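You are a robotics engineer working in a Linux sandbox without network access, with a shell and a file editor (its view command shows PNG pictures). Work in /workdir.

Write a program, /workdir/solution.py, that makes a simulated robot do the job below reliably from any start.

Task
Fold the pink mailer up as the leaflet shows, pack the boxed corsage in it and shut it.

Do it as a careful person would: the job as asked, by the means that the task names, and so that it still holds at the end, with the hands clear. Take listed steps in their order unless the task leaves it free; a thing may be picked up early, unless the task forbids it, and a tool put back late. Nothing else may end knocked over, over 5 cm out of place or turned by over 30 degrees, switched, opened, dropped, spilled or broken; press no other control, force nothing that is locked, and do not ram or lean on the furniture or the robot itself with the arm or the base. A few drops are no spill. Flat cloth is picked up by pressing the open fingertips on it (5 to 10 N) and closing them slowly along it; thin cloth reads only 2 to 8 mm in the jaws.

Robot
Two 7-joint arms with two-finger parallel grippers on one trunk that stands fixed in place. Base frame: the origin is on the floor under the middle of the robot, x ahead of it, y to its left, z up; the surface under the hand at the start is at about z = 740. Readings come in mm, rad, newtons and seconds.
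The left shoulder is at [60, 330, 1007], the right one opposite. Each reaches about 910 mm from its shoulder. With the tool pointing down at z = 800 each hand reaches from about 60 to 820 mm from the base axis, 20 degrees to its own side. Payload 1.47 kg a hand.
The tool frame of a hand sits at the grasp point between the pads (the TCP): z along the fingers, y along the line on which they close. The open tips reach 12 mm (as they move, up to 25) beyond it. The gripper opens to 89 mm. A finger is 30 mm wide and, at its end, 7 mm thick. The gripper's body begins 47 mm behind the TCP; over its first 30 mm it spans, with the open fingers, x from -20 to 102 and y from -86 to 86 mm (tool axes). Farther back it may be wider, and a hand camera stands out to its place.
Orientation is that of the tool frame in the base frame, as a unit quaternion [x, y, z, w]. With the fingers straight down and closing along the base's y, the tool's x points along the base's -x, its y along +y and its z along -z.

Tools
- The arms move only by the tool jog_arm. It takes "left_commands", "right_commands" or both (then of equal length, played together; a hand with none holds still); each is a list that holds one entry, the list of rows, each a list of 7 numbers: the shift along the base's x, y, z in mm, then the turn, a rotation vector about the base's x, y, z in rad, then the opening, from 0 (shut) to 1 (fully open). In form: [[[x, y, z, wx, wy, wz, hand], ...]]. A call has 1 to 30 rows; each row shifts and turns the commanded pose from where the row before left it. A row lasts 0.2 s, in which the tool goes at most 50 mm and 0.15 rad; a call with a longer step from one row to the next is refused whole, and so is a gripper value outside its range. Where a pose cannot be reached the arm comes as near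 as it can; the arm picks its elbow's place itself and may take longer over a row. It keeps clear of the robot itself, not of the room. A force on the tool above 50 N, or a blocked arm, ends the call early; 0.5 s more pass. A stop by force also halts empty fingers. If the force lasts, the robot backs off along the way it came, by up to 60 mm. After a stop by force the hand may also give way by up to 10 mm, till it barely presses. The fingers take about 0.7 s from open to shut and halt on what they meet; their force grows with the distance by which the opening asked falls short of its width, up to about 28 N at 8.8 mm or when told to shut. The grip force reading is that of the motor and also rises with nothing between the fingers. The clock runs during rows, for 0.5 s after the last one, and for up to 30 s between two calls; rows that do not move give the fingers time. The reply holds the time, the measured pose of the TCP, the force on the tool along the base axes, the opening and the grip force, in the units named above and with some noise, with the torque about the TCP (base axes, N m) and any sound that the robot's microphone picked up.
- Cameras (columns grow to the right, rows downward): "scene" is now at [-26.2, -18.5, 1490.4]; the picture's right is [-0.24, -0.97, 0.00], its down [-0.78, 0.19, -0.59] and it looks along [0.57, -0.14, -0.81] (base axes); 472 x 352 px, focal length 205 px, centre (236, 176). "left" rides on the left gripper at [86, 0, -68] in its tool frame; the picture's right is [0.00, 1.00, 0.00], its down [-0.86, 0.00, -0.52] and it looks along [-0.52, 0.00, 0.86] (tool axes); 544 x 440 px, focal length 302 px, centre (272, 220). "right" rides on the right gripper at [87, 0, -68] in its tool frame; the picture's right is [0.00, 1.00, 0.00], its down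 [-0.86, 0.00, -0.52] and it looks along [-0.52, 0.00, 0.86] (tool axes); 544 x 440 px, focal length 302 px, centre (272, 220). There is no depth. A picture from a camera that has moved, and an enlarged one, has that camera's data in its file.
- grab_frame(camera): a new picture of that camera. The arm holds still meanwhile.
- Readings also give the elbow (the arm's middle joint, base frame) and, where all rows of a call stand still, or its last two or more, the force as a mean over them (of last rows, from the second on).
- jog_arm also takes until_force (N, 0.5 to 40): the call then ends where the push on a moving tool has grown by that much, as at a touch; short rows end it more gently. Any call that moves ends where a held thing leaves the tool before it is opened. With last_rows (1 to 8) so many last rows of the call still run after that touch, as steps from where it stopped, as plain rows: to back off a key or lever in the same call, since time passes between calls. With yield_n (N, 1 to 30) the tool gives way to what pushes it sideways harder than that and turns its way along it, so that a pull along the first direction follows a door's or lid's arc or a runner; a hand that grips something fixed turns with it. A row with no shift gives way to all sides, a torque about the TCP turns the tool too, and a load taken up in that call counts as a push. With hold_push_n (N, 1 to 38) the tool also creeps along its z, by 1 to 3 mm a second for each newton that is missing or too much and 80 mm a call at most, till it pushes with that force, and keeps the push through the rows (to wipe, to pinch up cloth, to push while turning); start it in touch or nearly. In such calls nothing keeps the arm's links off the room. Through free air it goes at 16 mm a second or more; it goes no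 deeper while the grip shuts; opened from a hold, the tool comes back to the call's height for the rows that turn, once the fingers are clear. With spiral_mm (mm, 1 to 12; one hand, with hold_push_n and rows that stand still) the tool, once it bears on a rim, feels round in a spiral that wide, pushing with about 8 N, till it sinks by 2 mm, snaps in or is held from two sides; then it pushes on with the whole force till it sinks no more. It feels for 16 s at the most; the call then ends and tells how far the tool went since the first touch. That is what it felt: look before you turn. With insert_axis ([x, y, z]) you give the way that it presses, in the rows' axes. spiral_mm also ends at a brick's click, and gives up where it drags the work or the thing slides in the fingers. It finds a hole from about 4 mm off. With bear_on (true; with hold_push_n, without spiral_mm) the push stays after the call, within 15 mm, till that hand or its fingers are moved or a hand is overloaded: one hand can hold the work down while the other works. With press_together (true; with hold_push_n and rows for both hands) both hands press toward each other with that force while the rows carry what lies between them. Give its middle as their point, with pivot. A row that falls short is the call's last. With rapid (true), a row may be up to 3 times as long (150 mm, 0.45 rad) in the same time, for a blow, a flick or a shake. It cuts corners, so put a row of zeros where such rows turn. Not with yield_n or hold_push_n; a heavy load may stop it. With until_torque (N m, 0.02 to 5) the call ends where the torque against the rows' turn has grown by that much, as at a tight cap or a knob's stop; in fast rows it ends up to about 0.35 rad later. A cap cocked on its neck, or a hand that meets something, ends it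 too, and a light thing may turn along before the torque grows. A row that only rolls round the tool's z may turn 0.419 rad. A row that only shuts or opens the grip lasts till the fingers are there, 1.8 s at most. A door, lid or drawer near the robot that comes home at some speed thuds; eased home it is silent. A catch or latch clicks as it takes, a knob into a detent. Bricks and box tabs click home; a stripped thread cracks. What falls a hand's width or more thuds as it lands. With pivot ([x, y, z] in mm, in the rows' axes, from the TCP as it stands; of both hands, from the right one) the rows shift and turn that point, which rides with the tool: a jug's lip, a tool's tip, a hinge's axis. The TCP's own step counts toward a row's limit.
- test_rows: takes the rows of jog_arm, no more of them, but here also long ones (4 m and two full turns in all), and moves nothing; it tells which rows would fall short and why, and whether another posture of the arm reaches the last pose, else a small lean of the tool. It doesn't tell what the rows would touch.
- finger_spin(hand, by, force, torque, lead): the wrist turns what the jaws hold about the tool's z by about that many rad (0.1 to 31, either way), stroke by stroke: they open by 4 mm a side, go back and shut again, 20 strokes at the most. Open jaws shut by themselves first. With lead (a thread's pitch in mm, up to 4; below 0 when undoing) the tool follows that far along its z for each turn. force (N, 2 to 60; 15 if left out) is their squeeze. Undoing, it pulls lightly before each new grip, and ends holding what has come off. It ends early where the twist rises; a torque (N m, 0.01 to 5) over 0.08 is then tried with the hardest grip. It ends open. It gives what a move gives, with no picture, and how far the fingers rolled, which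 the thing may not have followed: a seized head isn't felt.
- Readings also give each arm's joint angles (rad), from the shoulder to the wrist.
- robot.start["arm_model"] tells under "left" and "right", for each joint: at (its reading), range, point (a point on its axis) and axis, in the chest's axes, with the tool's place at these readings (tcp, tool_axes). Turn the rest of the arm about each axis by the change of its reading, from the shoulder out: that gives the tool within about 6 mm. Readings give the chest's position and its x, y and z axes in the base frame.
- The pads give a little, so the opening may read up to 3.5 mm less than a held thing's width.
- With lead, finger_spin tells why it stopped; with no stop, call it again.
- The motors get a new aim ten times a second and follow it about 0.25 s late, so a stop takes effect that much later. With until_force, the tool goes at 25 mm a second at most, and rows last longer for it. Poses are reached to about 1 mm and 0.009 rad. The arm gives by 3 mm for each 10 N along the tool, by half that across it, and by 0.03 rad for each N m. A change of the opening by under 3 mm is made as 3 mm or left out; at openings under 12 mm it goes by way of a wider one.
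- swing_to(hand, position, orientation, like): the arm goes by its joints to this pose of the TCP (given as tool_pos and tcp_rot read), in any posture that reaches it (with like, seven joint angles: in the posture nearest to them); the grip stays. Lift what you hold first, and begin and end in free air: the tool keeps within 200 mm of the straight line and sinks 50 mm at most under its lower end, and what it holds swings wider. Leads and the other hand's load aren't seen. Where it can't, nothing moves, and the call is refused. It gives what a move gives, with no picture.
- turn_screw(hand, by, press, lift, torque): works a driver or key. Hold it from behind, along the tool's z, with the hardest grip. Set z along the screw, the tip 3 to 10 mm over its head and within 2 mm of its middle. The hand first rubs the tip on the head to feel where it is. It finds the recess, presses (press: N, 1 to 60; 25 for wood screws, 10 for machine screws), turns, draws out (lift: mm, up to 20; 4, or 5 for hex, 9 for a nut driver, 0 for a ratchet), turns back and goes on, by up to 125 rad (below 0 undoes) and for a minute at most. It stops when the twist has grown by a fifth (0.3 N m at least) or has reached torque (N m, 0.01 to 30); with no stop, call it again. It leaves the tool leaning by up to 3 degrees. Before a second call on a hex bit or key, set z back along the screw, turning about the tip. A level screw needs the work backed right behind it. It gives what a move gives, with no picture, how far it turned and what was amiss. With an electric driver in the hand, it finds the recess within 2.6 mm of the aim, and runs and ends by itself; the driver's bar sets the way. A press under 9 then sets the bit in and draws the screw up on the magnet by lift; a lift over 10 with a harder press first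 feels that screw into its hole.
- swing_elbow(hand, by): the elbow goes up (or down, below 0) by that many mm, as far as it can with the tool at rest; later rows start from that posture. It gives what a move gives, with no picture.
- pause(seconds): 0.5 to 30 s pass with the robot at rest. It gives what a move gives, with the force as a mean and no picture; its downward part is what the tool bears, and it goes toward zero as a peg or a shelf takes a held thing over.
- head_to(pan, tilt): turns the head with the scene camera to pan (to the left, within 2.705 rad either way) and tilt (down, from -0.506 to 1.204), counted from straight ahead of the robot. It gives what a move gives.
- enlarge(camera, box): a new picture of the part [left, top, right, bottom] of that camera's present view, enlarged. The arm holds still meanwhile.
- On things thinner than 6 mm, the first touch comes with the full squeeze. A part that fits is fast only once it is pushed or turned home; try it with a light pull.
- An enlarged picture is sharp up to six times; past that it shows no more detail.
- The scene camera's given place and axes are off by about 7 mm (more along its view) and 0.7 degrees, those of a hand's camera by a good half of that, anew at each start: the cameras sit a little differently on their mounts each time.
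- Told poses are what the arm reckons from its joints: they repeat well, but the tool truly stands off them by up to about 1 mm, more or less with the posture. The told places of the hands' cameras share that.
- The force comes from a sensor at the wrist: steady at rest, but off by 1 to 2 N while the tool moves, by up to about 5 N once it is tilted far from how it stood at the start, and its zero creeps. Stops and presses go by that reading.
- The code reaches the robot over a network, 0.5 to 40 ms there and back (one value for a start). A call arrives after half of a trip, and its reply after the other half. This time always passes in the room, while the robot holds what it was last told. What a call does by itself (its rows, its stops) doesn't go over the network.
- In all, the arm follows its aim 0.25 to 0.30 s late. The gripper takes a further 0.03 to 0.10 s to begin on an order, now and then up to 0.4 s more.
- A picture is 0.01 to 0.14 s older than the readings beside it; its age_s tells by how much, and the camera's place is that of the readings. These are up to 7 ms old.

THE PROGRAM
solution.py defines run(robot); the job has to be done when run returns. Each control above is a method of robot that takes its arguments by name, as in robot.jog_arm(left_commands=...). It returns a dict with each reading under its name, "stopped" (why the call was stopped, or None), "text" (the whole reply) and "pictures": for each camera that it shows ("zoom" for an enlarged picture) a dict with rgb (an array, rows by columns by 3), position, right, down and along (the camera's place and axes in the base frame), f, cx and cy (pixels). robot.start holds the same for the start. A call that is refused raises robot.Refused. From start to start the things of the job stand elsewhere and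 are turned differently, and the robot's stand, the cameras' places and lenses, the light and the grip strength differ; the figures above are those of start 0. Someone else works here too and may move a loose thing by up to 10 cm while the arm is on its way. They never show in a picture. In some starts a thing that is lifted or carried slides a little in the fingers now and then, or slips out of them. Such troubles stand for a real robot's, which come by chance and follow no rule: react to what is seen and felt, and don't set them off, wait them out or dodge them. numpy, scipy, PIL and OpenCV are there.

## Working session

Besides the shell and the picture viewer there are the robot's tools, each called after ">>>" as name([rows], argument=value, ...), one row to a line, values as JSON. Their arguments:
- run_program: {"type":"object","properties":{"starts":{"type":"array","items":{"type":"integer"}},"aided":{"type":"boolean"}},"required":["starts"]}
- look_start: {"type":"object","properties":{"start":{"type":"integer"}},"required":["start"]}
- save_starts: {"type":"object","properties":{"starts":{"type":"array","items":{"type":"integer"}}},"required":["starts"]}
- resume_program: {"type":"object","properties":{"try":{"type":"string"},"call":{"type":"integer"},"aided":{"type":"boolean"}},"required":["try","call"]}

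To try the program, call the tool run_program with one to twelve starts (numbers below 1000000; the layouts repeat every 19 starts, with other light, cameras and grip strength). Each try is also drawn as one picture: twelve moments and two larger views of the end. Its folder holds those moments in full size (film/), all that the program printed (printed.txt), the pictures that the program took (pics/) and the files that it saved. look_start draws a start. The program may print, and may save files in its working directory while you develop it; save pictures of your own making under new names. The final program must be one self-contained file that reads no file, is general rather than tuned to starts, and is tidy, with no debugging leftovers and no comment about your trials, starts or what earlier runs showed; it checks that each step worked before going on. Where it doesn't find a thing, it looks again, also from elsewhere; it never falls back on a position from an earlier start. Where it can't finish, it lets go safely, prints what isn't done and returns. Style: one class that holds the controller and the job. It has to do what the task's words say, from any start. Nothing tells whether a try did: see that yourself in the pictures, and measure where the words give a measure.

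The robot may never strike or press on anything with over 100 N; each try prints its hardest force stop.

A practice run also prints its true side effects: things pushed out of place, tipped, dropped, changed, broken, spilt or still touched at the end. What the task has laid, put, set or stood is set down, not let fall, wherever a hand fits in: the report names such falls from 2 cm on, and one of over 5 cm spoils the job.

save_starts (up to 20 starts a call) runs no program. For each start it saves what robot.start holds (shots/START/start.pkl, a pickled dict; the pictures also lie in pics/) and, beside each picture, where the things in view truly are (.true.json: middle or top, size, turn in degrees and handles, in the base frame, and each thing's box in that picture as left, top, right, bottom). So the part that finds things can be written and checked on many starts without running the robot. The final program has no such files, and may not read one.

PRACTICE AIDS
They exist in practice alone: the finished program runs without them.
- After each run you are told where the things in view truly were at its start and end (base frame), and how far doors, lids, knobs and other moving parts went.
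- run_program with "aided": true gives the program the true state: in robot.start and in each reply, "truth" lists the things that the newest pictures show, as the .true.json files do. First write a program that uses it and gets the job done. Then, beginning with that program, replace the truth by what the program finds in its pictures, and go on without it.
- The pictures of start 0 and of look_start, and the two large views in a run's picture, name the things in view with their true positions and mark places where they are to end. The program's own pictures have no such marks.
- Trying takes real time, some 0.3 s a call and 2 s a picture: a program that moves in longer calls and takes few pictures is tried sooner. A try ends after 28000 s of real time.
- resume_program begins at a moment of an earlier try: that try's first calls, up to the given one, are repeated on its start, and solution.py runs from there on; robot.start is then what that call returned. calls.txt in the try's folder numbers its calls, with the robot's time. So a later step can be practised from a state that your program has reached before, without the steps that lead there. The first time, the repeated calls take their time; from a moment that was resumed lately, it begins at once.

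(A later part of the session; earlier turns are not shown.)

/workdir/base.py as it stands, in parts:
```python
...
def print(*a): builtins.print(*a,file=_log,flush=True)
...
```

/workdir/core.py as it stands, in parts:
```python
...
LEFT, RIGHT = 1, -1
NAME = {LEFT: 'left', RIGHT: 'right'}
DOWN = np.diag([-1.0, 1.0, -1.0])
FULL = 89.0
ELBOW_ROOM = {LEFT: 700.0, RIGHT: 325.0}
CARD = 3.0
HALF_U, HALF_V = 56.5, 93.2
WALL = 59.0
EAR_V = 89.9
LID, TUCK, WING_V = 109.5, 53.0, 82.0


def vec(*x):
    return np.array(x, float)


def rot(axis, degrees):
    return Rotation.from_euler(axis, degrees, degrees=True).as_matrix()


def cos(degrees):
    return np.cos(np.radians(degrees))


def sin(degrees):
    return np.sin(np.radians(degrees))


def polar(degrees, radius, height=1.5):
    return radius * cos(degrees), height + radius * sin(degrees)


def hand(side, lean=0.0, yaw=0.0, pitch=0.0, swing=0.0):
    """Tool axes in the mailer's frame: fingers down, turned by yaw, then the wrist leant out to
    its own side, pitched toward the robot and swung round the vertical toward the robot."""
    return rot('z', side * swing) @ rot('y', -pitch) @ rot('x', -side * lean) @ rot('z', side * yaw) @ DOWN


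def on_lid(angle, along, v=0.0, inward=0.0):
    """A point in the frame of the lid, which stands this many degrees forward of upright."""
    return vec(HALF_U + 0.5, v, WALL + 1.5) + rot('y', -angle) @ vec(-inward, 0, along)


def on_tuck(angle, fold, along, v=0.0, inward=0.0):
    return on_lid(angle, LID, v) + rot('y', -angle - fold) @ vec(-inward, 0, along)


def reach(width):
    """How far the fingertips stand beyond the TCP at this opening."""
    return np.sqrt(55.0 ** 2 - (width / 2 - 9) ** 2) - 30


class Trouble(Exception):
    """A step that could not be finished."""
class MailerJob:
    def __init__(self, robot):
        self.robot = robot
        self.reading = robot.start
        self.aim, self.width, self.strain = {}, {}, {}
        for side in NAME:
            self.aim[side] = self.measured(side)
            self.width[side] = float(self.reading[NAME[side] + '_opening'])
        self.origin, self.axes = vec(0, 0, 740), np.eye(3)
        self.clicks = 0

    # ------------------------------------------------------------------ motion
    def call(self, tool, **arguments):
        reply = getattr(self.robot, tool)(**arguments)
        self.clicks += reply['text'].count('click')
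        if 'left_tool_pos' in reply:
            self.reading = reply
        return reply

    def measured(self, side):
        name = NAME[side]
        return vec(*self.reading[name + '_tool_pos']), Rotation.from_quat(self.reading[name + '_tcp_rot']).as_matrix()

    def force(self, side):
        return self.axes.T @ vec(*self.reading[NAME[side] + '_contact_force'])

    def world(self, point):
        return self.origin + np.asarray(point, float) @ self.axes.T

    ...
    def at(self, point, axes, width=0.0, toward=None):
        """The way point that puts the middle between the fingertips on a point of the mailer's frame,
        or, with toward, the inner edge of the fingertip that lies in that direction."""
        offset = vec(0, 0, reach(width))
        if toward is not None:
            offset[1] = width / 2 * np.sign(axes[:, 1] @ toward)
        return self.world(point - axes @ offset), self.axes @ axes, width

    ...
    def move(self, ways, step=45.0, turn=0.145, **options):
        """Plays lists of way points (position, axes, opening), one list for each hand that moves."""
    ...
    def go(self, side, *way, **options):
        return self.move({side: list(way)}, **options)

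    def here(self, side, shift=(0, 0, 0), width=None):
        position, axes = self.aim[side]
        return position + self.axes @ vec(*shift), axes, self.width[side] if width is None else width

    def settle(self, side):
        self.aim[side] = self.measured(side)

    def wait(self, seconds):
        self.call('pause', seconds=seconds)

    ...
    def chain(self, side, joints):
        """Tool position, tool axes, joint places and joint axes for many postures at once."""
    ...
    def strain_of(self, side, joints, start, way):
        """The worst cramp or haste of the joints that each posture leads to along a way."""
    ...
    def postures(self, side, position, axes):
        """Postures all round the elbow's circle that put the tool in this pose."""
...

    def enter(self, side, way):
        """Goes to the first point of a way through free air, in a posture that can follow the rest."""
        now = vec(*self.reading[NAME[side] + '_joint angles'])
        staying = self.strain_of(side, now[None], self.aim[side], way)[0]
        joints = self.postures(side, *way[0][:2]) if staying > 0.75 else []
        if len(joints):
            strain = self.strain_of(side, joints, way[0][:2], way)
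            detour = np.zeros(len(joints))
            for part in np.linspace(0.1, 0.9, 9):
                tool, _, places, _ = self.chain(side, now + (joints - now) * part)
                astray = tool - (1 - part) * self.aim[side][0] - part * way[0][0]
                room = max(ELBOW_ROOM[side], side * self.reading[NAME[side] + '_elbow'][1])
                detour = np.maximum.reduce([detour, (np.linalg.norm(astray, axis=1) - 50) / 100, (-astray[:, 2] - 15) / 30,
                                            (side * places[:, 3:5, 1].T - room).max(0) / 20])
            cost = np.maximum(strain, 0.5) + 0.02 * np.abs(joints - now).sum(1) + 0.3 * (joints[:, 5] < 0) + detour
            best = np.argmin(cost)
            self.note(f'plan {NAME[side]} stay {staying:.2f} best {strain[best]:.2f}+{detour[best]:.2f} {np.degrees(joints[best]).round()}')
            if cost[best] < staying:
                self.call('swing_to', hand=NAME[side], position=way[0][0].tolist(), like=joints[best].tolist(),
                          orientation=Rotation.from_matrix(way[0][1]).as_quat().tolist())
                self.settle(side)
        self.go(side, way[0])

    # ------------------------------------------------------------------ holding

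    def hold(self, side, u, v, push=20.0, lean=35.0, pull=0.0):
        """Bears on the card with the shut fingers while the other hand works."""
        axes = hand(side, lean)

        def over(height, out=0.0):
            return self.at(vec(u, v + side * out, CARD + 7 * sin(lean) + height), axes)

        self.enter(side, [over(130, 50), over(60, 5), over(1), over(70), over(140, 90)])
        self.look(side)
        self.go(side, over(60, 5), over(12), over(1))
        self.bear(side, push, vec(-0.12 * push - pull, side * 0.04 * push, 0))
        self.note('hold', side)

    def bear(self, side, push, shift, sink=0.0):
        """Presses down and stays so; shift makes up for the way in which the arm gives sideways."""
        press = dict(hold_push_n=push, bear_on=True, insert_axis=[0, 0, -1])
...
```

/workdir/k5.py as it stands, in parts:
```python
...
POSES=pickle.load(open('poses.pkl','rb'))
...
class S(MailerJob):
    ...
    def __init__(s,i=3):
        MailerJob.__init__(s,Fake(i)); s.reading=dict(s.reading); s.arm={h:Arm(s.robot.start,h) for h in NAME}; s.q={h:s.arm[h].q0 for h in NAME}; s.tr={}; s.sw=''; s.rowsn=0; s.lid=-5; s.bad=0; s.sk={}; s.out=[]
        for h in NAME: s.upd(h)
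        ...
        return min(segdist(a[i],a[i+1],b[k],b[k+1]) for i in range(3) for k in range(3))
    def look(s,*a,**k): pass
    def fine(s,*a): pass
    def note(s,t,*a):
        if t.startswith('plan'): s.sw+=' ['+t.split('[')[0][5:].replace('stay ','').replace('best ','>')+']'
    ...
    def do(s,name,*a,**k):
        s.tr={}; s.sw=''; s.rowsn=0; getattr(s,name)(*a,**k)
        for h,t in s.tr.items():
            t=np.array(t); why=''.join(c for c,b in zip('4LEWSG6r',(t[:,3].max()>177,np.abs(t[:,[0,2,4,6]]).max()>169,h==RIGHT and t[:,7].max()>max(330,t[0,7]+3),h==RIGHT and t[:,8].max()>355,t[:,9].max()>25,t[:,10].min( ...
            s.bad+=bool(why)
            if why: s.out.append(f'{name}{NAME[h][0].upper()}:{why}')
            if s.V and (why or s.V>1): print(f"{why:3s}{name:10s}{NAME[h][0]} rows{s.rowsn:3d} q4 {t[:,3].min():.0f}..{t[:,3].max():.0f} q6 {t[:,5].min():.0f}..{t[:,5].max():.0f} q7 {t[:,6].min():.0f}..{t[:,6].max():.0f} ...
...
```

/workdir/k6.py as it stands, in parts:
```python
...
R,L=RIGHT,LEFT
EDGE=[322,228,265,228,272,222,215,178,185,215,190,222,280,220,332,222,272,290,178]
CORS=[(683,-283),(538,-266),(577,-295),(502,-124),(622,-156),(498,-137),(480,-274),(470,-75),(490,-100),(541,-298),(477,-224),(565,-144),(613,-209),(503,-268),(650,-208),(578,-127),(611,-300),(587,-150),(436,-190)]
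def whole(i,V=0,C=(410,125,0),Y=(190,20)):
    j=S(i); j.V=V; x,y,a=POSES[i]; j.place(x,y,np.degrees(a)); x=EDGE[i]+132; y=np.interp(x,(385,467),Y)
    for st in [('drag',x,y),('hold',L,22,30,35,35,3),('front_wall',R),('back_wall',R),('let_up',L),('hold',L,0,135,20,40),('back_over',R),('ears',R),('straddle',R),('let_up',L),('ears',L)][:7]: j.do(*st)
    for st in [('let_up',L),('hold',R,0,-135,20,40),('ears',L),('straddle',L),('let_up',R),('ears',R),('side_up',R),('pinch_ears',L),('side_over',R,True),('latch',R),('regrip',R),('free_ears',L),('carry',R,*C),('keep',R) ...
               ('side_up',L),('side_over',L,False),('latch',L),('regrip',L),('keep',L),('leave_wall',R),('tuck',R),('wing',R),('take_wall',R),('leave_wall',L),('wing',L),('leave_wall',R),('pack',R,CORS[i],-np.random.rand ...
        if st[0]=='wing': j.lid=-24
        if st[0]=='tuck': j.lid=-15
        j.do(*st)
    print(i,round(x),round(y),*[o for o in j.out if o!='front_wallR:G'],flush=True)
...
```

```bash
cd /workdir && python3 - <<'E'
s=open('core.py').read()
a=s.index("    def enter(self, side, way):")
s=s[:a]+'''    def enter(self, side, way):
        """Goes to the first point of a way through free air, in a posture that can follow the rest."""
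        now = vec(*self.reading[NAME[side] + '_joint angles'])
        staying = self.strain_of(side, now[None], self.aim[side], way)[0]
        joints = self.postures(side, *way[0][:2]) if staying > 0.75 else []
        if len(joints):
            strain = self.strain_of(side, joints, way[0][:2], way)
            detour = np.zeros(len(joints))
            room = max(ELBOW_ROOM[side], side * self.reading[NAME[side] + '_elbow'][1])
            for part in np.linspace(0.1, 0.9, 9):
                tool, _, places, _ = self.chain(side, now + (joints - now) * part)
                astray = tool - (1 - part) * self.aim[side][0] - part * way[0][0]
                detour = np.maximum.reduce([detour, (np.linalg.norm(astray, axis=1) - 50) / 100, (-astray[:, 2] - 15) / 30,
                                            (side * places[:, 3:5, 1].T - room).max(0) / 20])
            cost = np.maximum(strain, 0.5) + 0.02 * np.abs(joints - now).sum(1) + 0.3 * (joints[:, 5] < 0) + detour
            for best in np.argsort(cost)[:min(4, sum(cost < staying))]:
                self.note(f'plan {NAME[side]} stay {staying:.2f} best {strain[best]:.2f}+{detour[best]:.2f} {np.degrees(joints[best]).round()}')
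                try:
                    self.call('swing_to', hand=NAME[side], position=way[0][0].tolist(), like=joints[best].tolist(),
                              orientation=Rotation.from_matrix(way[0][1]).as_quat().tolist())
                except self.robot.Refused:
                    continue
                self.settle(side)
                break
        self.go(side, way[0])

    # ------------------------------------------------------------------ holding

    def hold(self, side, u, v, push=20.0, lean=35.0, pull=0.0):
        """Bears on the card with the shut fingers while the other hand works."""
        axes = hand(side, lean)

        def over(height, out=0.0):
            return self.at(vec(u, side * (v + out), CARD + 7 * sin(lean) + height), axes)

        self.enter(side, [over(130, 50), over(60, 5), over(1), over(70), over(140, 90)])
        self.look(side)
        self.go(side, over(60, 5), over(12), over(1))
        self.bear(side, push, vec(-0.12 * push - pull, side * 0.04 * push, 0))
        self.note('hold', side)

    def bear(self, side, push, shift, sink=0.0):
        """Presses down and stays so; shift makes up for the way in which the arm gives sideways."""
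        press = dict(hold_push_n=push, bear_on=True, insert_axis=[0, 0, -1])
        idle = self.force(side)
        parts = ((0, 0.3), (0.1, 0.6), (0.3, 0.9), (0.6, 1), (0.9, 1), (1, 1), (1, 1), (1, 1)) + ((1, 1),) * int(sink / 3)
        self.go(side, *[self.here(side, shift * across - vec(0, 0, sink * down)) for across, down in parts], **press)
        ease = (self.force(side) - idle) * vec(0.55, 0.55, 0)
        if np.linalg.norm(ease) > 2:
            self.go(side, *[self.here(side, ease * part) for part in (0.5, 1, 1)], **press)
            shift = shift + ease
        self.strain[side] = shift - vec(0, 0, 0.38 * push)

    def ease(self, side, rise=12.0):
        """Takes the push off a hand that bears down."""
        position, axes = self.measured(side)
        self.aim[side] = position + self.axes @ self.strain.pop(side), axes
        self.go(side, *[(point, axes, self.width[side]) for point in
                        ((position + self.aim[side][0]) / 2, position, position + vec(0, 0, rise))])
        self.settle(side)

    def let_up(self, side):
        self.ease(side)
        self.go(side, self.here(side, (0, 0, 55)), self.here(side, (-20, side * 90, 130)))

    def drag(self, x, y):
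        """Slides the blank to a place and squares it, with a finger of each hand on its side flaps."""
        def over(side, height, part=0.0):
            angle = np.degrees(np.arctan2(self.axes[1, 0], self.axes[0, 0]))
            spot = self.origin + (goal - self.origin) * part + rot('z', angle * (1 - part)) @ vec(-12, side * 185, CARD)
            return spot + vec(0, 0, height + reach(0)), hand(side, yaw=85), 0.0

        def slide(side):
            count = int(max(abs(self.axes[1, 0]) / 0.08, np.linalg.norm(goal - self.origin) / 20)) + 1
            return [over(side, -2.5, part) for part in (*np.linspace(0, 1, count + 1), 1)]

        goal = vec(x, y, self.origin[2])
        for side in NAME:
            self.enter(side, [over(side, 170), *slide(side), over(side, 170, 1)])
        self.look(RIGHT)
        for _ in range(3):
            self.move({side: [over(side, 40), over(side, 8), over(side, 2), *slide(side)[:1]] for side in NAME})
            self.move({side: slide(side) for side in NAME})
            self.note('dragged', LEFT, RIGHT)
            self.move({side: [over(side, 6, 1), over(side, 170, 1)] for side in NAME})
            self.origin, self.axes = goal, np.eye(3)
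            self.look(RIGHT)
            if np.linalg.norm(goal - self.origin) < 9 and abs(self.axes[1, 0]) < sin(4):
                return
        raise Trouble('the blank could not be laid straight')

    # ------------------------------------------------------------------ front wall, back wall and ears

    def flick(self, side, hinge, edge, outward, yaw, lead, path, then, width=FULL):
        """Raises a flap that lies flat: a pad presses on its edge and takes it up by friction.
        The path gives the edge's way as shifts from where it lies; then is the way that the hand takes next."""
        outward = vec(*outward, 0)
        axes = Rotation.from_rotvec(1.05 * CARD / width * np.cross([0, 0, 1], outward)).as_matrix() @ hand(side, yaw=yaw)
        radius = path[-1] @ path[-1] / (-2 * path[-1] @ outward)

        def pad(out, shift=(0, 0, 0)):
            return self.at(vec(*edge, 0) + outward * out + shift, axes, width, outward)

        def raised():
            self.look(side, hinge)
            return radius * sin(min(self.fold[hinge], 90)) > 13

        self.enter(side, [pad(7, (0, 0, 130)), pad(7), pad(-lead, path[-1]), pad(15, path[-1] * vec(0, 0, 1)), *then])
        for more in (0, 1.5, 3, 4.5):
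            if raised():
                return
            self.go(side, pad(7, (0, 0, 12)), pad(7, (0, 0, 4)))
            self.go(side, pad(7, (0, 0, -4)), step=1, until_force=2)
            floor = vec(0, 0, self.measured(side)[0][2] - pad(7)[0][2])
            dip = vec(0, 0, -0.8 - 0.3 * lead * max(outward[0], 0))
            way = [pad(-(lead + more) * part, floor + dip * part) for part in (0, 0.5, 1, 1)]
            way += [pad(-lead - more, floor + shift) for shift in (dip + vec(0, 0, 1.5), *path)]
            self.go(side, *way)
            self.note(f'flicked {floor[2]:.1f}', side)
            self.go(side, pad(15, path[-1]), pad(15, path[-1] * vec(0, 0, 1)))
        if not raised():
            raise Trouble(f'the {hinge} could not be raised')

    def fold_until(self, side, hinge, least, fold, leave, dwell):
        """Takes a flap beyond its place, holds it there till the crease sets and looks whether it stays."""
        for _ in range(3):
            self.go(side, *fold())
            self.note(hinge + ' over', side, -side)
            self.wait(dwell)
            self.go(side, *leave())
            self.look(side, hinge)
            self.note(hinge + ' done')
            if self.fold[hinge] >= least:
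                return
        raise Trouble(f'the {hinge} does not stay folded')

    def front_wall(self, side):
        front = vec(-1, 0, 0)

        def pad(angle, radius):
            axes = hand(side, yaw=90, pitch=np.interp(angle, (40, 90), (15, 3)), lean=np.interp(angle, (70, 120), (0, 24)))
            point = vec(-HALF_U - radius * cos(angle) - 1.5 * sin(angle), side * np.interp(angle, (30, 90), (35, 55)),
                        1.5 + radius * sin(angle) - 1.5 * cos(angle) + 15 * abs(axes[2, 0]))
            return self.at(point, axes, FULL, front)

        def fold():
            return [pad(25, 82), pad(4, 68)] + [pad(angle, np.interp(angle, (5, 45), (54, 46))) for angle in range(5, 146, 10)]

        def leave():
            return [*fold()[-2:7:-1], pad(70, 130)]

        path = [vec(58 * (1 - cos(angle)) - ease, 0, 58 * sin(angle)) for angle, ease in ((6, 0), (18, 0), (32, 1), (46, 2), (58, 3))]
        self.flick(side, 'front wall', (-HALF_U - WALL, side * 35), front[:2], 90, 10.5, path, fold() + leave())
        self.fold_until(side, 'front wall', 70, fold, leave, 7)
        self.go(side, self.at(vec(-40, side * 170, 140), hand(side, yaw=90), FULL))

    def back_wall(self, side):
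        """Lifts the lid by a wing, and the back wall with it, as far as the holding hand leaves room."""
        def pad(angle, radius):
            axes = hand(side, yaw=95, pitch=np.interp(angle, (30, 70), (-10, 0)))
            return self.at(vec(HALF_U + radius * cos(angle), side * 108, radius * sin(angle)), axes, FULL, vec(1, 0, 0))

        def fold():
            return [pad(25, 172), pad(2, 168)] + [pad(angle, np.interp(angle, (2, 20, 60), (156, 147, 136)))
                                                  for angle in (2, 5, 10, *range(20, 61, 10), 72)]

        def leave():
            return [pad(55, 138), pad(40, 150), pad(30, 200), pad(45, 270)]

        path = [vec(-156 * (1 - cos(angle)), 0, 156 * sin(angle)) for angle in (2, 7, 15, 24, 33, 42)]
        self.flick(side, 'back wall', (211.0, side * 107.3), (0.97, side * 0.242), 104, 6.0, path, fold() + leave())
        self.fold_until(side, 'back wall', 26, fold, leave, 2)

    def back_over(self, side):
        def pad(angle, out=0.0, up=0.0):
            inward = max(angle, 90)
            point = vec(HALF_U + 221 * cos(angle) - 20 * cos(inward) + out, side * np.interp(angle, (30, 90), (45, 10)),
                        221 * sin(angle) - 20 * sin(inward) + up)
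            return self.at(point, hand(side, np.interp(angle, (30, 100), (14, 0)), 90), FULL, vec(1, 0, 0))

        def fold():
            first = np.clip(self.fold['back wall'] - 5, 22, 70)
            return [pad(first, 12, 60), pad(first, 10)] + [pad(angle) for angle in range(30, 151, 10) if angle > first]

        def leave():
            return [pad(angle) for angle in range(140, 69, -10)] + [pad(70, 0, 65)]

        away = self.at(vec(-12, side * 185, 240), hand(side, yaw=85))
        self.enter(side, [pad(27, 5, 90), *fold(), *leave(), away])
        self.look(side, 'back wall')
        self.fold_until(side, 'back wall', 70, fold, leave, 7)
        self.go(side, away)

    def ears(self, side):
        """Sweeps both ears of one side round with the shut fingers."""
        def tip(end, angle, radius=None, gap=0.0, rise=0.0):
            axes = hand(side, lean=50, swing=12 if end > 0 else -14 + 4 * side)
            corners = np.array([[x, y, 0] for x in (-15, 15) for y in (-7, 7)]) @ axes.T
            along, push = vec(-end * sin(angle), side * cos(angle), 0), vec(-end * cos(angle), -side * sin(angle), 0)
            point = vec(end * 58.0, side * EAR_V, 16 + rise) + along * (radius or 39 - 10 * sin(2 * angle))
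            return self.at(point - push * (1.5 + gap + max(corners @ push)), axes)

        def fold(end):
            return [tip(end, 0, 85, 20, 35), tip(end, 0, 36, 20)] + [tip(end, angle) for angle in (*range(0, 157, 15), 162, 162, 162)]

        def leave(end):
            return [tip(end, angle) for angle in (140, 120, 100, 80, 60)] + [tip(end, 20, 100, 0, 35), entry()]

        def entry():
            return self.at(vec(0, side * 190, 105), hand(side, lean=42))

        self.enter(side, [entry(), *fold(-1), *leave(-1), *fold(1), *leave(1)])
        self.look(side)
        for end, name in ((-1, 'front'), (1, 'back')):
            self.fold_until(side, f'{NAME[side]} {name} ear', 72, lambda: fold(end), lambda: leave(end), 6.5)

    def jaws(self, side, z, width, out=0.0):
        """The hand over the middle of a side wall."""
        return self.at(vec(0, side * (EAR_V + out), z), hand(side), width)

    def straddle(self, side):
        """Holds the blank down with a finger on either side of two folded ears."""
        self.enter(side, [self.jaws(side, 150, 56, 70), self.jaws(side, 80, 56, 5), self.jaws(side, 6, 56, 5), self.jaws(side, 130, 30, 70)])
        self.look(side)
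        self.go(side, self.jaws(side, 80, 56, 5), self.jaws(side, 16, 56, 5), self.jaws(side, 6, 56, 5))
        self.bear(side, 25, vec(-2, side * 5, 0))

    def pinch_ears(self, side):
        self.ease(side)
        self.go(side, self.jaws(side, 22, 56, 4), self.jaws(side, 22, 20, 2), *[self.jaws(side, 22, 0)] * 2)
        self.note('gripped', side)

    def slacken(self, side):
        """Lets the pinched ears rise a little, so that the front and back wall do not bind the inner wall between them."""
        position, axes = self.measured(side)
        self.aim[side] = position + self.axes @ self.strain.pop(side), axes
        self.go(side, *[(point, axes, 0.0) for point in
                        ((position + self.aim[side][0]) / 2, position, position + vec(0, 0, 1), position + vec(0, 0, 1.5))])
        self.strain[side] = vec(0, 0, 0)

    def free_ears(self, side):
        self.ease(side)
        self.go(side, *[self.here(side, width=30)] * 2, self.jaws(side, 85, 30), self.jaws(side, 130, 30, 70))

    # ------------------------------------------------------------------ side walls

    def finger(self, side, x, z, lean, width, which):
        """Puts the outer (1) or inner (-1) fingertip x outside a side wall's crease and z above the table."""
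        return self.at(vec(-8, side * (HALF_V + x), z + 2), hand(side, lean, pitch=12), width, vec(0, side * which, 0))

    def side_up(self, side):
        """Raises a side wall and creases it."""
        def fold():
            way = [self.finger(side, *polar(angle, radius), 10, 45, 1) for angle, radius in
                   ((14, 140), (2, 134), (2, 123), (3, 116), (8, 112), (18, 108), (31, 104), (45, 100), (60, 98), (75, 96), (90, 94))]
            return way + [self.finger(side, *polar(angle, 38, 60.7), 12, 45, 1) for angle in (110, 130, 145)]

        def leave():
            return [*fold()[-2:7:-1], self.finger(side, 90, 115, 12, 45, 1), self.finger(side, 115, 125, 12, 0, -1)]

        path = [vec(0, -side * 60 * (1 - cos(angle)), 60 * sin(angle)) for angle in (6, 18, 34, 50, 66)]
        self.flick(side, NAME[side] + ' inner wall', (-24, side * 216.5), (0, side), 0, 6.5, path, fold() + leave(), 64)
        self.fold_until(side, NAME[side] + ' outer wall', 22, fold, leave, 0.5)

    def rolling(self, side):
        """The shut fingers tip the inner wall over; then they open and go down astride the outer wall."""
        points = [(*polar(35, 115), 0), *[(*polar(angle, 90), 0) for angle in (42, 55, 70, 85, 95)]]
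        points += [(*polar(angle, 34, 60.7), width) for angle, width in
                   ((120, 0), (135, 0), (135, 17), (135, 34), (135, 34), (150, 34), (165, 34), (180, 34))]
        way = [self.finger(side, x + 7, z, 12, width, -1) for x, z, width in points]
        return way + [self.finger(side, x, z, lean, 34, 1) for x, z, lean in ((4, 48, 8), (2.5, 38, 3), (2, 28, 0))]

    def seat(self, side, u, z, width, pitch=36, out=0.0):
        """The jaws astride a side wall, pitched so far that the palm can reach its top."""
        return self.at(vec(u, side * (EAR_V + out), z), hand(side, pitch=pitch), width)

    def seating(self, side):
        return [self.seat(side, 8, 31, 34, 24, -12)] + [self.seat(side, 28, 31, width, out=out) for width, out in
                                                        ((34, -12), (28, -8), (20, -4), (14, -2))]

    def side_over(self, side, first):
        """Rolls the inner wall over the ears and pinches it against the outer wall."""
        self.enter(side, [self.finger(side, 115, 125, 12, 0, -1), *self.rolling(side), *self.seating(side),
                          self.clasp(side, 10, 0), self.clasp(side, 85, 0), self.clasp(side, 110, 0, 90)])
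        self.look(side)
        way = self.rolling(side)
        self.go(side, *way[:-4])
        self.note('rolled', side)
        if first:
            self.bear(-side, 23, vec(-1.5, -side * 5, 0), 14)
        self.go(side, *way[-4:])
        self.go(side, *self.seating(side), *[self.seat(side, 28, 31, 0)] * 18)
        self.note('pinched', side, -side)
        if first:
            self.slacken(-side)
        if self.reading[NAME[side] + '_opening'] > 15:
            raise Trouble(f'the {NAME[side]} inner wall is jammed')

    def lean_on(self, side, load, most, width=None):
        """Moves a hand that is in touch toward feeling this force, sinking by no more than most."""
        miss = load - self.force(side)
        sink = np.clip(0.3 * miss[2], -3, most)
        shift = vec(-0.3 * sink, side * 0.5 * sink, -sink) - np.clip(0.3 * miss, -2, 2) * vec(1, 1, 0)
        return self.go(side, *[self.here(side, shift * part, width) for part in (0.5, 0.9, 1)], step=5)

    def latch(self, side):
        """Presses the top of a pinched wall down with the palm, while the inner finger works its tabs into their slots."""
        idle, heard = self.force(side), self.clicks
        middle = self.tip(side)[1]

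        def pad(z, roll, width):
            return self.at(vec(28, middle - side * 4.5, z), rot('x', side * roll) @ hand(side, pitch=36), width, vec(0, -side, 0))

        self.go(side, *[pad(31, 0, 13)] * 2, pad(31, 5, 19), *[pad(31, 10, 25)] * 2, pad(20, 10, 25), step=4)
        self.lean_on(side, idle + vec(0, -side * 2, 18), 5)
        self.fine('palm', side)
        for push, out, most, width in ((18, 3, 1, 18), (28, 4, 3.5, 18), (33, 3, 1.5, 18), (35, 0, 1.2, 13), (36, 0, 1.2, 27),
                                       (38, 0, 1.2, 13), (40, 0, 1.2, 27), (41, 0, 1.2, 13), (42, 0, 1.2, 27)):
            stopped = self.lean_on(side, idle + vec(0, -side * out, push), most, width)
            self.fine(f'push {push}', side)
            if stopped or self.clicks > heard:
                break
        for _ in range(3 * (self.clicks > heard)):
            if self.lean_on(side, idle + vec(0, -side * 2, 30), 2, 18) or self.force(side)[2] > idle[2] + 24:
                break
            self.fine('home', side)
        self.go(side, pad(27, 10, 25), pad(31, 5, 19), pad(31, 0, 13), *[self.seat(side, 28, 31, 0, out=side * middle - EAR_V)] * 5)
        self.note(f'latched {self.clicks - heard}', side, -side)
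        return self.clicks > heard

    def side_wall(self, side, first):
        self.side_up(side)
        if first:
            self.pinch_ears(-side)
        self.side_over(side, first)
        if not any(self.latch(side) for _ in range(3)):
            raise Trouble(f'the tabs of the {NAME[side]} wall are not in their slots')
        self.fold.update({NAME[side] + part: 90.0 for part in (' outer wall', ' wall top', ' inner wall', ' front ear', ' back ear')})
        self.go(side, *[self.here(side, width=30)] * 2, self.clasp(side, 33, 22), self.clasp(side, 10, 22), *[self.clasp(side, 10, 0)] * 5)

    def clasp(self, side, z, width, out=0.0):
        """The jaws astride the middle of a finished side wall."""
        return self.at(vec(-12, side * (EAR_V + out), z), hand(side, pitch=18), width)

    def carry(self, side, x, y):
        """Slides the mailer to another place by the wall that this hand pinches."""
        shift = (vec(x, y, self.origin[2]) - self.origin) @ self.axes
        self.go(side, *[self.here(side, shift * part) for part in (0.1, 0.3, 0.5, 0.7, 0.9, 1, 1)])
        self.origin = self.world(shift)

    def keep(self, side):
        """Holds the mailer down by the wall that this hand pinches."""
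        self.bear(side, 20, vec(-2, side * 3, 0))

    def take_wall(self, side):
        self.enter(side, [self.clasp(side, 110, 40, 60), self.clasp(side, 70, 40), self.clasp(side, 10, 26),
                          self.clasp(side, 85, 30), self.clasp(side, 110, 30, 90)])
        self.look(side)
        self.go(side, self.clasp(side, 75, 40), self.clasp(side, 40, 26), self.clasp(side, 10, 26), *[self.clasp(side, 10, 0)] * 5)
        self.keep(side)

    def leave_wall(self, side):
        self.ease(side, 0.5)
        self.go(side, *[self.here(side, width=30)] * 2, self.clasp(side, 85, 30), self.clasp(side, 110, 30, 90))

    # ------------------------------------------------------------------ lid

    @property
    def lid(self):
        """How far the lid stands forward of upright."""
        return self.fold['lid'] + self.fold['back wall'] - 90

    def lid_back(self, side):
        """Bends the lid back, out of the way of the second side wall."""
        def tip(angle, gap=0.0):
            point = vec(HALF_U + 85 * sin(angle) - (8 + gap) * cos(angle), side * 40, 60.5 + 85 * cos(angle) + (8 + gap) * sin(angle))
            return self.at(point, hand(side, 8, pitch=36 - angle / 4))

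        def entry():
            return self.at(vec(-10, side * 150, 170), hand(side, 8, pitch=20))

        def bend():
            return [tip(-5, 25), *[tip(angle) for angle in (-5, 8, 22, 36, 48, 48, 48, 25)], tip(0, 20), entry()]

        self.enter(side, [entry(), *bend()])
        self.look(side, 'lid')
        for _ in range(3):
            self.go(side, *bend())
            self.look(side, 'lid')
            self.note('lid back', side)
            if self.lid < -9:
                return
        raise Trouble('the lid stands in the way of the side wall')

    def tuck(self, side):
        """Pinches the tuck and creases it by tilting the hand one way while it takes the lid the other way."""
        def pose(angle, fold, width, along=14.0, v=35.0):
            return self.at(on_tuck(angle, fold, along, side * v), hand(side, 12, 90, angle + fold), width)

        def fold():
            lid, tuck = self.lid, self.fold['tuck flap']
            way = [pose(lid, tuck, 50, 20, 120), pose(lid, tuck, 50), *[pose(lid, tuck, 0)] * 5]
            return way + [pose(lid + (-58 - lid) * part, tuck + (112 - tuck) * part, 0) for part in np.linspace(0, 1, 9)]

        def leave():
            return [pose(-45, 85, 0), pose(-32, 60, 0), *[pose(-32, 60, 40)] * 3, pose(-32, 60, 40, 30, 160)]

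        self.enter(side, [pose(-15, 0, 60, 20, 170), *fold(), *leave()])
        self.look(side, 'lid', 'tuck flap')
        self.fold_until(side, 'tuck flap', 40, fold, leave, 0.5)

    def wing(self, side):
        """Sweeps a wing round with the shut fingers; the lid gives way meanwhile, first forward and then back."""
        def tip(angle, radius=37.0, gap=0.0, load=1.0):
            v = WING_V + radius * cos(angle) + (1.5 + gap) * sin(angle) + 3
            inward = radius * sin(angle) - (1.5 + gap) * cos(angle) - 7 * np.clip(3 * cos(angle), -1, 1)
            point = on_lid(self.lid + 13 * load * cos(angle), 54, side * v, inward)
            return self.at(point, hand(side, 78, 90, self.lid))

        def fold():
            return [tip(0, 85, 18, 0), tip(0, 37, 14, 0)] + [tip(angle) for angle in (*range(0, 147, 15), 152, 152)]

        def leave():
            return [tip(130), tip(105), tip(80, load=0), tip(50, 50, 10, 0), tip(20, 110, 0, 0)]

        self.enter(side, [tip(20, 110, 10, 0), *fold(), *leave(), self.clasp(side, 130, 0, 100)])
        self.look(side, 'lid')
        self.fold_until(side, NAME[side] + ' lid wing', 78, fold, leave, 7)

    def steady(self, side):
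        """Holds the mailer down by the top of a side wall, from outside, clear of the lid."""
        axes = hand(side, lean=62)

        def over(height, out=0.0):
            return self.at(vec(-5, side * (88 + out), WALL + 3.5 + 7 * sin(62) + height), axes)

        self.enter(side, [over(50, 100), over(1), over(70), over(140, 90)])
        self.look(side)
        self.go(side, over(15, 5), over(6), over(1))
        self.bear(side, 15, vec(-1.5, side * 1.0, 0))

    def shut(self, side):
        """Draws the lid down with the far finger and steers the tuck in behind the front wall with the near one."""
        def hook(angle, along, pitch, width=FULL, gap=0.0):
            return self.at(on_lid(angle, along, side * 15, -1.5 - gap), hand(side, 0, 90, pitch), width, vec(1, 0, 0))

        def die(angle, fold, along, down):
            far, near = on_lid(angle, along, 0, -1.5), on_tuck(angle, fold, down, 0, -1.5)
            chord = far - near
            return hook(angle, along, np.degrees(np.arctan2(chord[2], chord[0])), np.linalg.norm(chord))

        def press(height):
            return self.at(vec(-35, side * 15, WALL + 3 + height), hand(side, 5, 90))

        def draw():
            return [hook(self.lid, 140, -8, gap=8), hook(self.lid, 97, -8, gap=8)] + [
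                hook(angle, np.interp(angle, (10, 50), (97, 84)), np.interp(angle, (20, 50), (-8, -26)))
                for angle in range(-20, 51, 10) if angle > self.lid]

        def steer():
            return [die(50, 35, 76, 44), die(50, 50, 70, 42), die(51, 70, 70, 42), die(52, 85, 70, 42), die(53, 100, 70, 42),
                    die(54, 114, 70, 42), die(58, 114, 70, 41), die(62, 112, 70, 38), die(67, 108, 70, 32)]

        def close():
            return [die(70, 95, 70, 24), hook(73, 70, 0, 52), hook(76, 72, -14, 40), hook(82, 76, -14, 30), hook(88, 80, -12, 24),
                    press(4), press(3)]

        def leave():
            return [press(30), self.at(vec(-20, side * 160, 170), hand(side, 10, 90))]

        self.enter(side, [hook(-25, 180, -5, gap=-10), *draw(), *steer(), *close(), *leave()])
        self.look(side, 'lid')
        self.go(side, *draw())
        self.note('drawn', side, -side)
        self.go(side, *steer())
        self.note('steered', side, -side)
        self.go(side, *close())
        self.note('closed', side, -side)
        self.go(side, press(-5), step=2, until_force=5)
        self.note('home', side, -side)
        self.let_up(-side)
        self.wait(6)
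        self.go(side, *leave())
        self.look(side, 'lid')
        self.note('shut')

    # ------------------------------------------------------------------ corsage

    def pack(self, side):
        """Takes the corsage by its long sides and sets it down in the mailer."""
        def over(height, width):
            return vec(*place, self.origin[2] + height + reach(min(width, 54))), rot('z', angle) @ DOWN, width

        def inside(height, u=-7.0, v=0.0, width=0.0):
            position, tool, _ = self.at(vec(u, side * v, height), hand(side, yaw=90), 54)
            return position, tool, width

        def bring():
            return [over(35, 0), inside(40, -20, 200), inside(92, -52, 165), inside(92, -52), inside(92), inside(28)]

        place, angle = self.find_corsage()
        self.enter(side, [over(150, 80), over(19, 80), *bring(), inside(130, -45)])
        place, angle = self.find_corsage(side)
        self.go(side, over(60, 80), over(19, 80), *[over(19, 0)] * 5)
        self.note('corsage held', side)
        self.go(side, *bring())
        self.go(side, inside(16), step=2, until_force=3)
        self.note('corsage down', side)
        self.go(side, *[self.here(side, width=61)] * 3, inside(85, width=61), inside(130, -45, width=61))
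        self.look(side)

    # ------------------------------------------------------------------ the job

    def do_job(self):
        x = self.survey() + 132
        self.drag(x, np.interp(x, (385, 467), (185, 20)))
        self.hold(LEFT, 22, 30, 35, pull=3)
        self.front_wall(RIGHT)
        self.back_wall(RIGHT)
        self.let_up(LEFT)
        self.hold(LEFT, 0, 135, 20, 40)
        self.back_over(RIGHT)
        self.let_up(LEFT)

        self.drag(430, 210)
        self.hold(RIGHT, 0, 135, 20, 40)
        self.ears(LEFT)
        self.straddle(LEFT)
        self.let_up(RIGHT)
        self.ears(RIGHT)

        self.side_wall(RIGHT, first=True)
        self.free_ears(LEFT)
        self.carry(RIGHT, 415, 138)
        self.keep(RIGHT)
        self.lid_back(LEFT)
        self.side_wall(LEFT, first=False)
        self.keep(LEFT)
        self.leave_wall(RIGHT)

        self.tuck(RIGHT)
        self.wing(RIGHT)
        self.take_wall(RIGHT)
        self.leave_wall(LEFT)
        self.wing(LEFT)
        self.leave_wall(RIGHT)

        self.pack(RIGHT)
        self.steady(LEFT)
        self.shut(RIGHT)
'''
s=s.replace("        self.clicks = 0\n","        self.fold = dict.fromkeys(HINGES, 0.0)\n        self.clicks = 0\n")
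s=s.replace("LID, TUCK, WING_V = 109.5, 53.0, 82.0\n","""LID, TUCK, WING_V = 109.5, 53.0, 82.0
HINGES = ['front wall', 'back wall', 'lid', 'tuck flap'] + [
    f'{side} {part}' for side in NAME.values() for part in ('front ear', 'back ear', 'outer wall', 'wall top', 'inner wall', 'lid wing')]
""")
open('core.py','w').write(s)

s=open('k5.py').read()
s=s.replace("s.lid=-5; ","").replace("    def look(s,*a,**k): pass\n","""    def look(s,h,*hs):
        for n in hs:
            seq=s.script.get(n.replace('left ','').replace('right ',''),[80]); k=s.seen.get(n,0); s.fold[n]=seq[min(k,len(seq)-1)]; s.seen[n]=k+1
    script={'front wall':[0,25,85],'back wall':[0,13,35,35,90],'inner wall':[0,28],'outer wall':[35],'lid':[5,-15,-15,-24],'tuck flap':[0,54]}
    def survey(s): return EDGE[s.i]
    def find_corsage(s,side=None): return CORS[s.i],s.ca
    def latch(s,h): MailerJob.latch(s,h); return True
""").replace("s.out=[]","s.out=[]; s.seen={}; s.i=i; s.ca=-np.random.rand()*180; s.depth=0").replace("s.tr={}; s.sw=''; s.rowsn=0; getattr(s,name)(*a,**k)","s.tr={}; s.sw=''; s.rowsn=0; getattr(MailerJob,name)(s,*a,**k)")
s+='''
EDGE=[322,228,265,228,272,222,215,178,185,215,190,222,280,220,332,222,272,290,178]
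CORS=[(683,-283),(538,-266),(577,-295),(502,-124),(622,-156),(498,-137),(480,-274),(470,-75),(490,-100),(541,-298),(477,-224),(565,-144),(613,-209),(503,-268),(650,-208),(578,-127),(611,-300),(587,-150),(436,-190)]
for n in 'drag hold front_wall back_wall let_up back_over ears straddle side_up side_over free_ears carry lid_back leave_wall tuck wing take_wall pack steady shut'.split():
    setattr(S,n,lambda s,*a,n=n,**k: s.do(n,*a,**k))
if __name__=='__main__':
    for i in eval(sys.argv[1]):
        j=S(i); j.V=int(sys.argv[2]) if len(sys.argv)>2 else 0; x,y,a=POSES[i]; j.place(x,y,np.degrees(a)); j.do_job()
        print(i,*[o for o in j.out if o!='front_wallR:G'],flush=True)
'''
open('k5.py','w').write(s)
E
time python3 k5.py 'range(19)'
```

```text
0 front_wallR:EG let_upR:LES earsR:L wingR:S take_wallR:S
1 let_upR:LES earsR:L wingR:S take_wallR:S
2 let_upR:E
3 dragR:E let_upR:LES earsR:L wingR:S take_wallR:S
4 dragR:ES let_upR:LES earsR:L wingR:S take_wallR:S shutR:E
5 let_upR:LES earsR:L wingR:S take_wallR:S
6 dragR:W back_overR:E let_upR:LES earsR:L wingR:S take_wallR:S
7 let_upR:E
8 let_upR:LES earsR:L wingR:S take_wallR:S
9 let_upR:LES earsR:L wingR:S take_wallR:S
10 back_overR:E let_upR:LES earsR:L wingR:S take_wallR:S
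11 let_upR:LES earsR:L wingR:S take_wallR:S shutR:E
12 let_upR:E shutR:E
13 let_upR:LES earsR:L wingR:S take_wallR:S
14 front_wallR:EG back_wallR:E let_upL:LS holdL:L let_upR:E shutR:E
15 dragL:4 let_upR:LES earsR:L wingR:S take_wallR:S leave_wallR:E
16 dragR:LW front_wallR:LG back_overR:E let_upR:LES earsR:L side_upR:G side_overR:G side_overL:G wingR:S take_wallR:S
17 let_upR:LES earsR:L wingR:S take_wallR:S shutR:E
18 dragL:4 let_upR:E packR:E shutR:E
real	0m32.933s
user	0m32.977s
sys	0m0.072s
```

```bash
cd /workdir && python3 k5.py '[4]' 2 | cut -c1-175; python3 k5.py '[14,16,6]' 1 | grep -vE "^.  (wing|take_w|ears)" | cut -c1-175
```

```text
   drag      l rows 20 q4 127..151 q6 62..83 q7 -138..-37 |q135|<105 elb 481..585 wr<391 dq9 gap368  [left 1.03 >0.46+0.00 ] swing(dq94) [right 2.33 >1.03+0.00 ] swing(dq74)
ES drag      r rows 20 q4 118..133 q6 36..74 q7 -142..-29 |q135|<130 elb 161..400 wr<190 dq30 gap370  [left 1.03 >0.46+0.00 ] swing(dq94) [right 2.33 >1.03+0.00 ] swing(dq74)
   hold      l rows 24 q4 142..147 q6 60..81 q7 -133..-59 |q135|<102 elb 583..627 wr<428 dq8 gap297 
G  front_wallr rows 56 q4 112..132 q6 28..65 q7 -97..-29 |q135|<130 elb 111..400 wr<108 dq14 gap133  [right 2.69 >0.71+0.03 ] swing(dq55)
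   back_wall r rows 45 q4 42..132 q6 50..92 q7 -45..-27 |q135|<121 elb 195..319 wr<83 dq14 gap226  [right 1.03 >0.59+0.15 ] swing(dq103)
   let_up    l rows  8 q4 142..144 q6 61..80 q7 -137..-128 |q135|<100 elb 619..628 wr<465 dq6 gap285 
   hold      l rows 14 q4 142..150 q6 32..80 q7 -137..159 |q135|<111 elb 478..628 wr<485 dq11 gap345  [left 0.90 >0.70+0.00 ] swing(dq296)
   back_over r rows 33 q4 54..119 q6 48..78 q7 -58..-10 |q135|<41 elb 225..299 wr<84 dq14 gap275 
   let_up    l rows  8 q4 140..150 q6 33..66 q7 151..156 |q135|<109 elb 465..506 wr<522 dq11 gap414 
   drag      l rows 20 q4 140..157 q6 22..66 q7 -110..156 |q135|<73 elb 329..465 wr<522 dq10 gap364  [left 6.15 >0.49+0.00 ] swing(dq244)
   drag      r rows 20 q4 112..134 q6 31..63 q7 -57..-33 |q135|<40 elb 258..298 wr<102 dq7 gap362  [left 6.15 >0.49+0.00 ] swing(dq244)
   hold      r rows 14 q4 112..133 q6 43..60 q7 -45..159 |q135|<129 elb 127..303 wr<129 dq13 gap370  [right 3.48 >0.72+0.08 ] swing(dq204)
   ears      l rows 57 q4 118..142 q6 57..80 q7 -97..125 |q135|<72 elb 349..394 wr<563 dq8 gap306  [left 4.09 >0.38+0.00 ] swing(dq222)
   straddle  l rows 15 q4 129..145 q6 42..74 q7 -150..125 |q135|<102 elb 354..532 wr<535 dq10 gap285  [left 1.96 >0.55+0.17 ] swing(dq274)
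LESlet_up    r rows  8 q4 126..144 q6 27..53 q7 143..180 |q135|<129 elb 129..402 wr<189 dq31 gap289 
L  ears      r rows 58 q4 111..144 q6 27..63 q7 124..180 |q135|<153 elb 137..402 wr<189 dq16 gap214  [right 3.26 >0.72+0.00 ] swing(dq41)
   side_up   r rows 49 q4 109..138 q6 12..49 q7 -142..150 |q135|<142 elb 228..306 wr<134 dq11 gap159  [right 3.66 >0.55+0.13 ] swing(dq281)
   side_over r rows 60 q4 106..138 q6 18..42 q7 -134..-67 |q135|<70 elb 177..295 wr<102 dq12 gap174 
   side_over l rows 60 q4 145..145 q6 43..44 q7 -136..-136 |q135|<101 elb 494..495 wr<358 dq1 gap181 
   free_ears l rows  9 q4 140..145 q6 46..66 q7 -151..-138 |q135|<95 elb 494..523 wr<407 dq8 gap185 
   carry     r rows  7 q4 114..128 q6 27..34 q7 -89..-88 |q135|<49 elb 201..232 wr<28 dq3 gap268 
   lid_back  l rows 17 q4 138..163 q6 33..66 q7 -151..-92 |q135|<105 elb 498..586 wr<407 dq17 gap151  [left 1.03 >0.87+0.00 ] swing(dq26)
   side_up   l rows 51 q4 147..158 q6 36..69 q7 -150..-119 |q135|<98 elb 522..571 wr<440 dq11 gap155 
   side_over l rows 44 q4 154..160 q6 41..63 q7 -150..-70 |q135|<122 elb 504..590 wr<443 dq11 gap171  [left 1.03 >0.66+0.00 ] swing(dq5)
   leave_wallr rows 10 q4 128..143 q6 27..35 q7 -118..-89 |q135|<48 elb 234..302 wr<109 dq7 gap183 
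   tuck      r rows 37 q4 72..143 q6 -13..80 q7 -118..-25 |q135|<104 elb 92..303 wr<133 dq11 gap182  [right 1.03 >0.83+0.00 ] swing(dq49)
S  wing      r rows 32 q4 116..137 q6 13..102 q7 -138..-64 |q135|<110 elb 178..306 wr<308 dq29 gap260 
S  take_wall r rows 34 q4 122..138 q6 21..99 q7 -147..-112 |q135|<127 elb 133..295 wr<295 dq47 gap183 
   leave_walll rows 10 q4 158..162 q6 31..52 q7 -131..-96 |q135|<97 elb 475..548 wr<376 dq15 gap183 
   wing      l rows 39 q4 106..157 q6 53..78 q7 -130..-92 |q135|<116 elb 549..608 wr<594 dq7 gap260 
   leave_wallr rows 10 q4 129..143 q6 21..31 q7 -145..-141 |q135|<147 elb 136..238 wr<87 dq14 gap374 
   pack      r rows 38 q4 92..143 q6 29..64 q7 -144..-37 |q135|<147 elb 144..284 wr<167 dq9 gap279  [right 0.90 >0.56+0.00 ] swing(dq108)
   steady    l rows 14 q4 115..145 q6 47..74 q7 -94..137 |q135|<113 elb 505..608 wr<591 dq6 gap194  [left 1.52 >0.44+0.00 ] swing(dq231)
   let_up    l rows  8 q4 137..146 q6 48..78 q7 135..146 |q135|<110 elb 462..519 wr<535 dq11 gap188 
   shut      l rows 13 q4 137..146 q6 48..78 q7 135..146 |q135|<110 elb 462..519 wr<535 dq11 gap188 
   shut      r rows 13 q4 111..131 q6 45..49 q7 -55..-43 |q135|<65 elb 197..322 wr<112 dq7 gap281 
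4 dragR:ES let_upR:LES earsR:L wingR:S take_wallR:S
EG front_wallr rows 56 q4 124..141 q6 18..57 q7 -112..-42 |q135|<145 elb 139..399 wr<198 dq15 gap133  [right 0.92 >0.59+0.00 ] swing(dq90)
E  back_wall r rows 45 q4 44..136 q6 50..91 q7 -60..-45 |q135|<108 elb 247..404 wr<202 dq16 gap225  [right 2.48 >0.64+0.22 ] swing(dq96)
LS let_up    l rows  8 q4 127..138 q6 40..57 q7 138..190 |q135|<126 elb 163..478 wr<313 dq45 gap285 
L  hold      l rows 14 q4 135..138 q6 40..59 q7 124..190 |q135|<134 elb 231..478 wr<353 dq10 gap345  [left 2.26 >0.51+0.00 ] swing(dq44)
E  let_up    r rows  8 q4 125..141 q6 33..38 q7 140..165 |q135|<91 elb 200..331 wr<174 dq8 gap289 
E  shut      r rows 13 q4 109..131 q6 47..51 q7 -59..-45 |q135|<132 elb 154..361 wr<122 dq17 gap281 
14 front_wallR:EG back_wallR:E let_upL:LS holdL:L let_upR:E shutR:E
LW drag      r rows 30 q4 123..146 q6 48..79 q7 149..277 |q135|<111 elb 111..230 wr<447 dq12 gap366  [left 0.85 >0.58+0.00 ] swing(dq73)
LG front_wallr rows 56 q4 112..132 q6 28..69 q7 -97..277 |q135|<150 elb 111..320 wr<83 dq14 gap133  [right 7.68 >0.71+0.05 ] swing(dq324)
E  back_over r rows 32 q4 41..119 q6 48..97 q7 -74..-31 |q135|<151 elb 141..342 wr<94 dq11 gap253  [right 0.95 >0.59+0.00 ] swing(dq26)
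LESlet_up    r rows  8 q4 126..144 q6 27..53 q7 143..180 |q135|<129 elb 129..403 wr<189 dq32 gap278 
G  side_up   r rows 49 q4 109..138 q6 12..49 q7 -142..150 |q135|<142 elb 228..306 wr<134 dq11 gap130  [right 3.66 >0.55+0.13 ] swing(dq281)
G  side_over r rows 60 q4 106..138 q6 18..42 q7 -134..-67 |q135|<70 elb 177..295 wr<102 dq12 gap131 
G  side_over l rows 44 q4 154..158 q6 26..61 q7 121..150 |q135|<124 elb 93..218 wr<350 dq14 gap135  [left 3.10 >0.83+0.00 ] swing(dq18)
16 dragR:LW front_wallR:LG back_overR:E let_upR:LES earsR:L side_upR:G side_overR:G side_overL:G wingR:S take_wallR:S
W  drag      r rows 35 q4 119..140 q6 44..71 q7 -113..159 |q135|<110 elb 125..258 wr<364 dq11 gap323  [right 6.48 >0.67+0.70 ] swing(dq263)
G  front_wallr rows 56 q4 109..132 q6 31..69 q7 -95..-45 |q135|<134 elb 96..238 wr<29 dq12 gap133  [right 0.82 >0.78+0.00 ] swing(dq33)
E  back_over r rows 32 q4 59..120 q6 49..86 q7 -68..-21 |q135|<158 elb 141..343 wr<63 dq11 gap228  [right 0.79 >0.63+0.00 ] swing(dq22)
LESlet_up    r rows  8 q4 126..144 q6 27..53 q7 143..180 |q135|<129 elb 129..401 wr<189 dq31 gap289 
E  shut      r rows 13 q4 109..131 q6 47..51 q7 -59..-44 |q135|<108 elb 154..362 wr<122 dq17 gap281 
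6 dragR:W back_overR:E let_upR:LES earsR:L wingR:S take_wallR:S shutR:E
```

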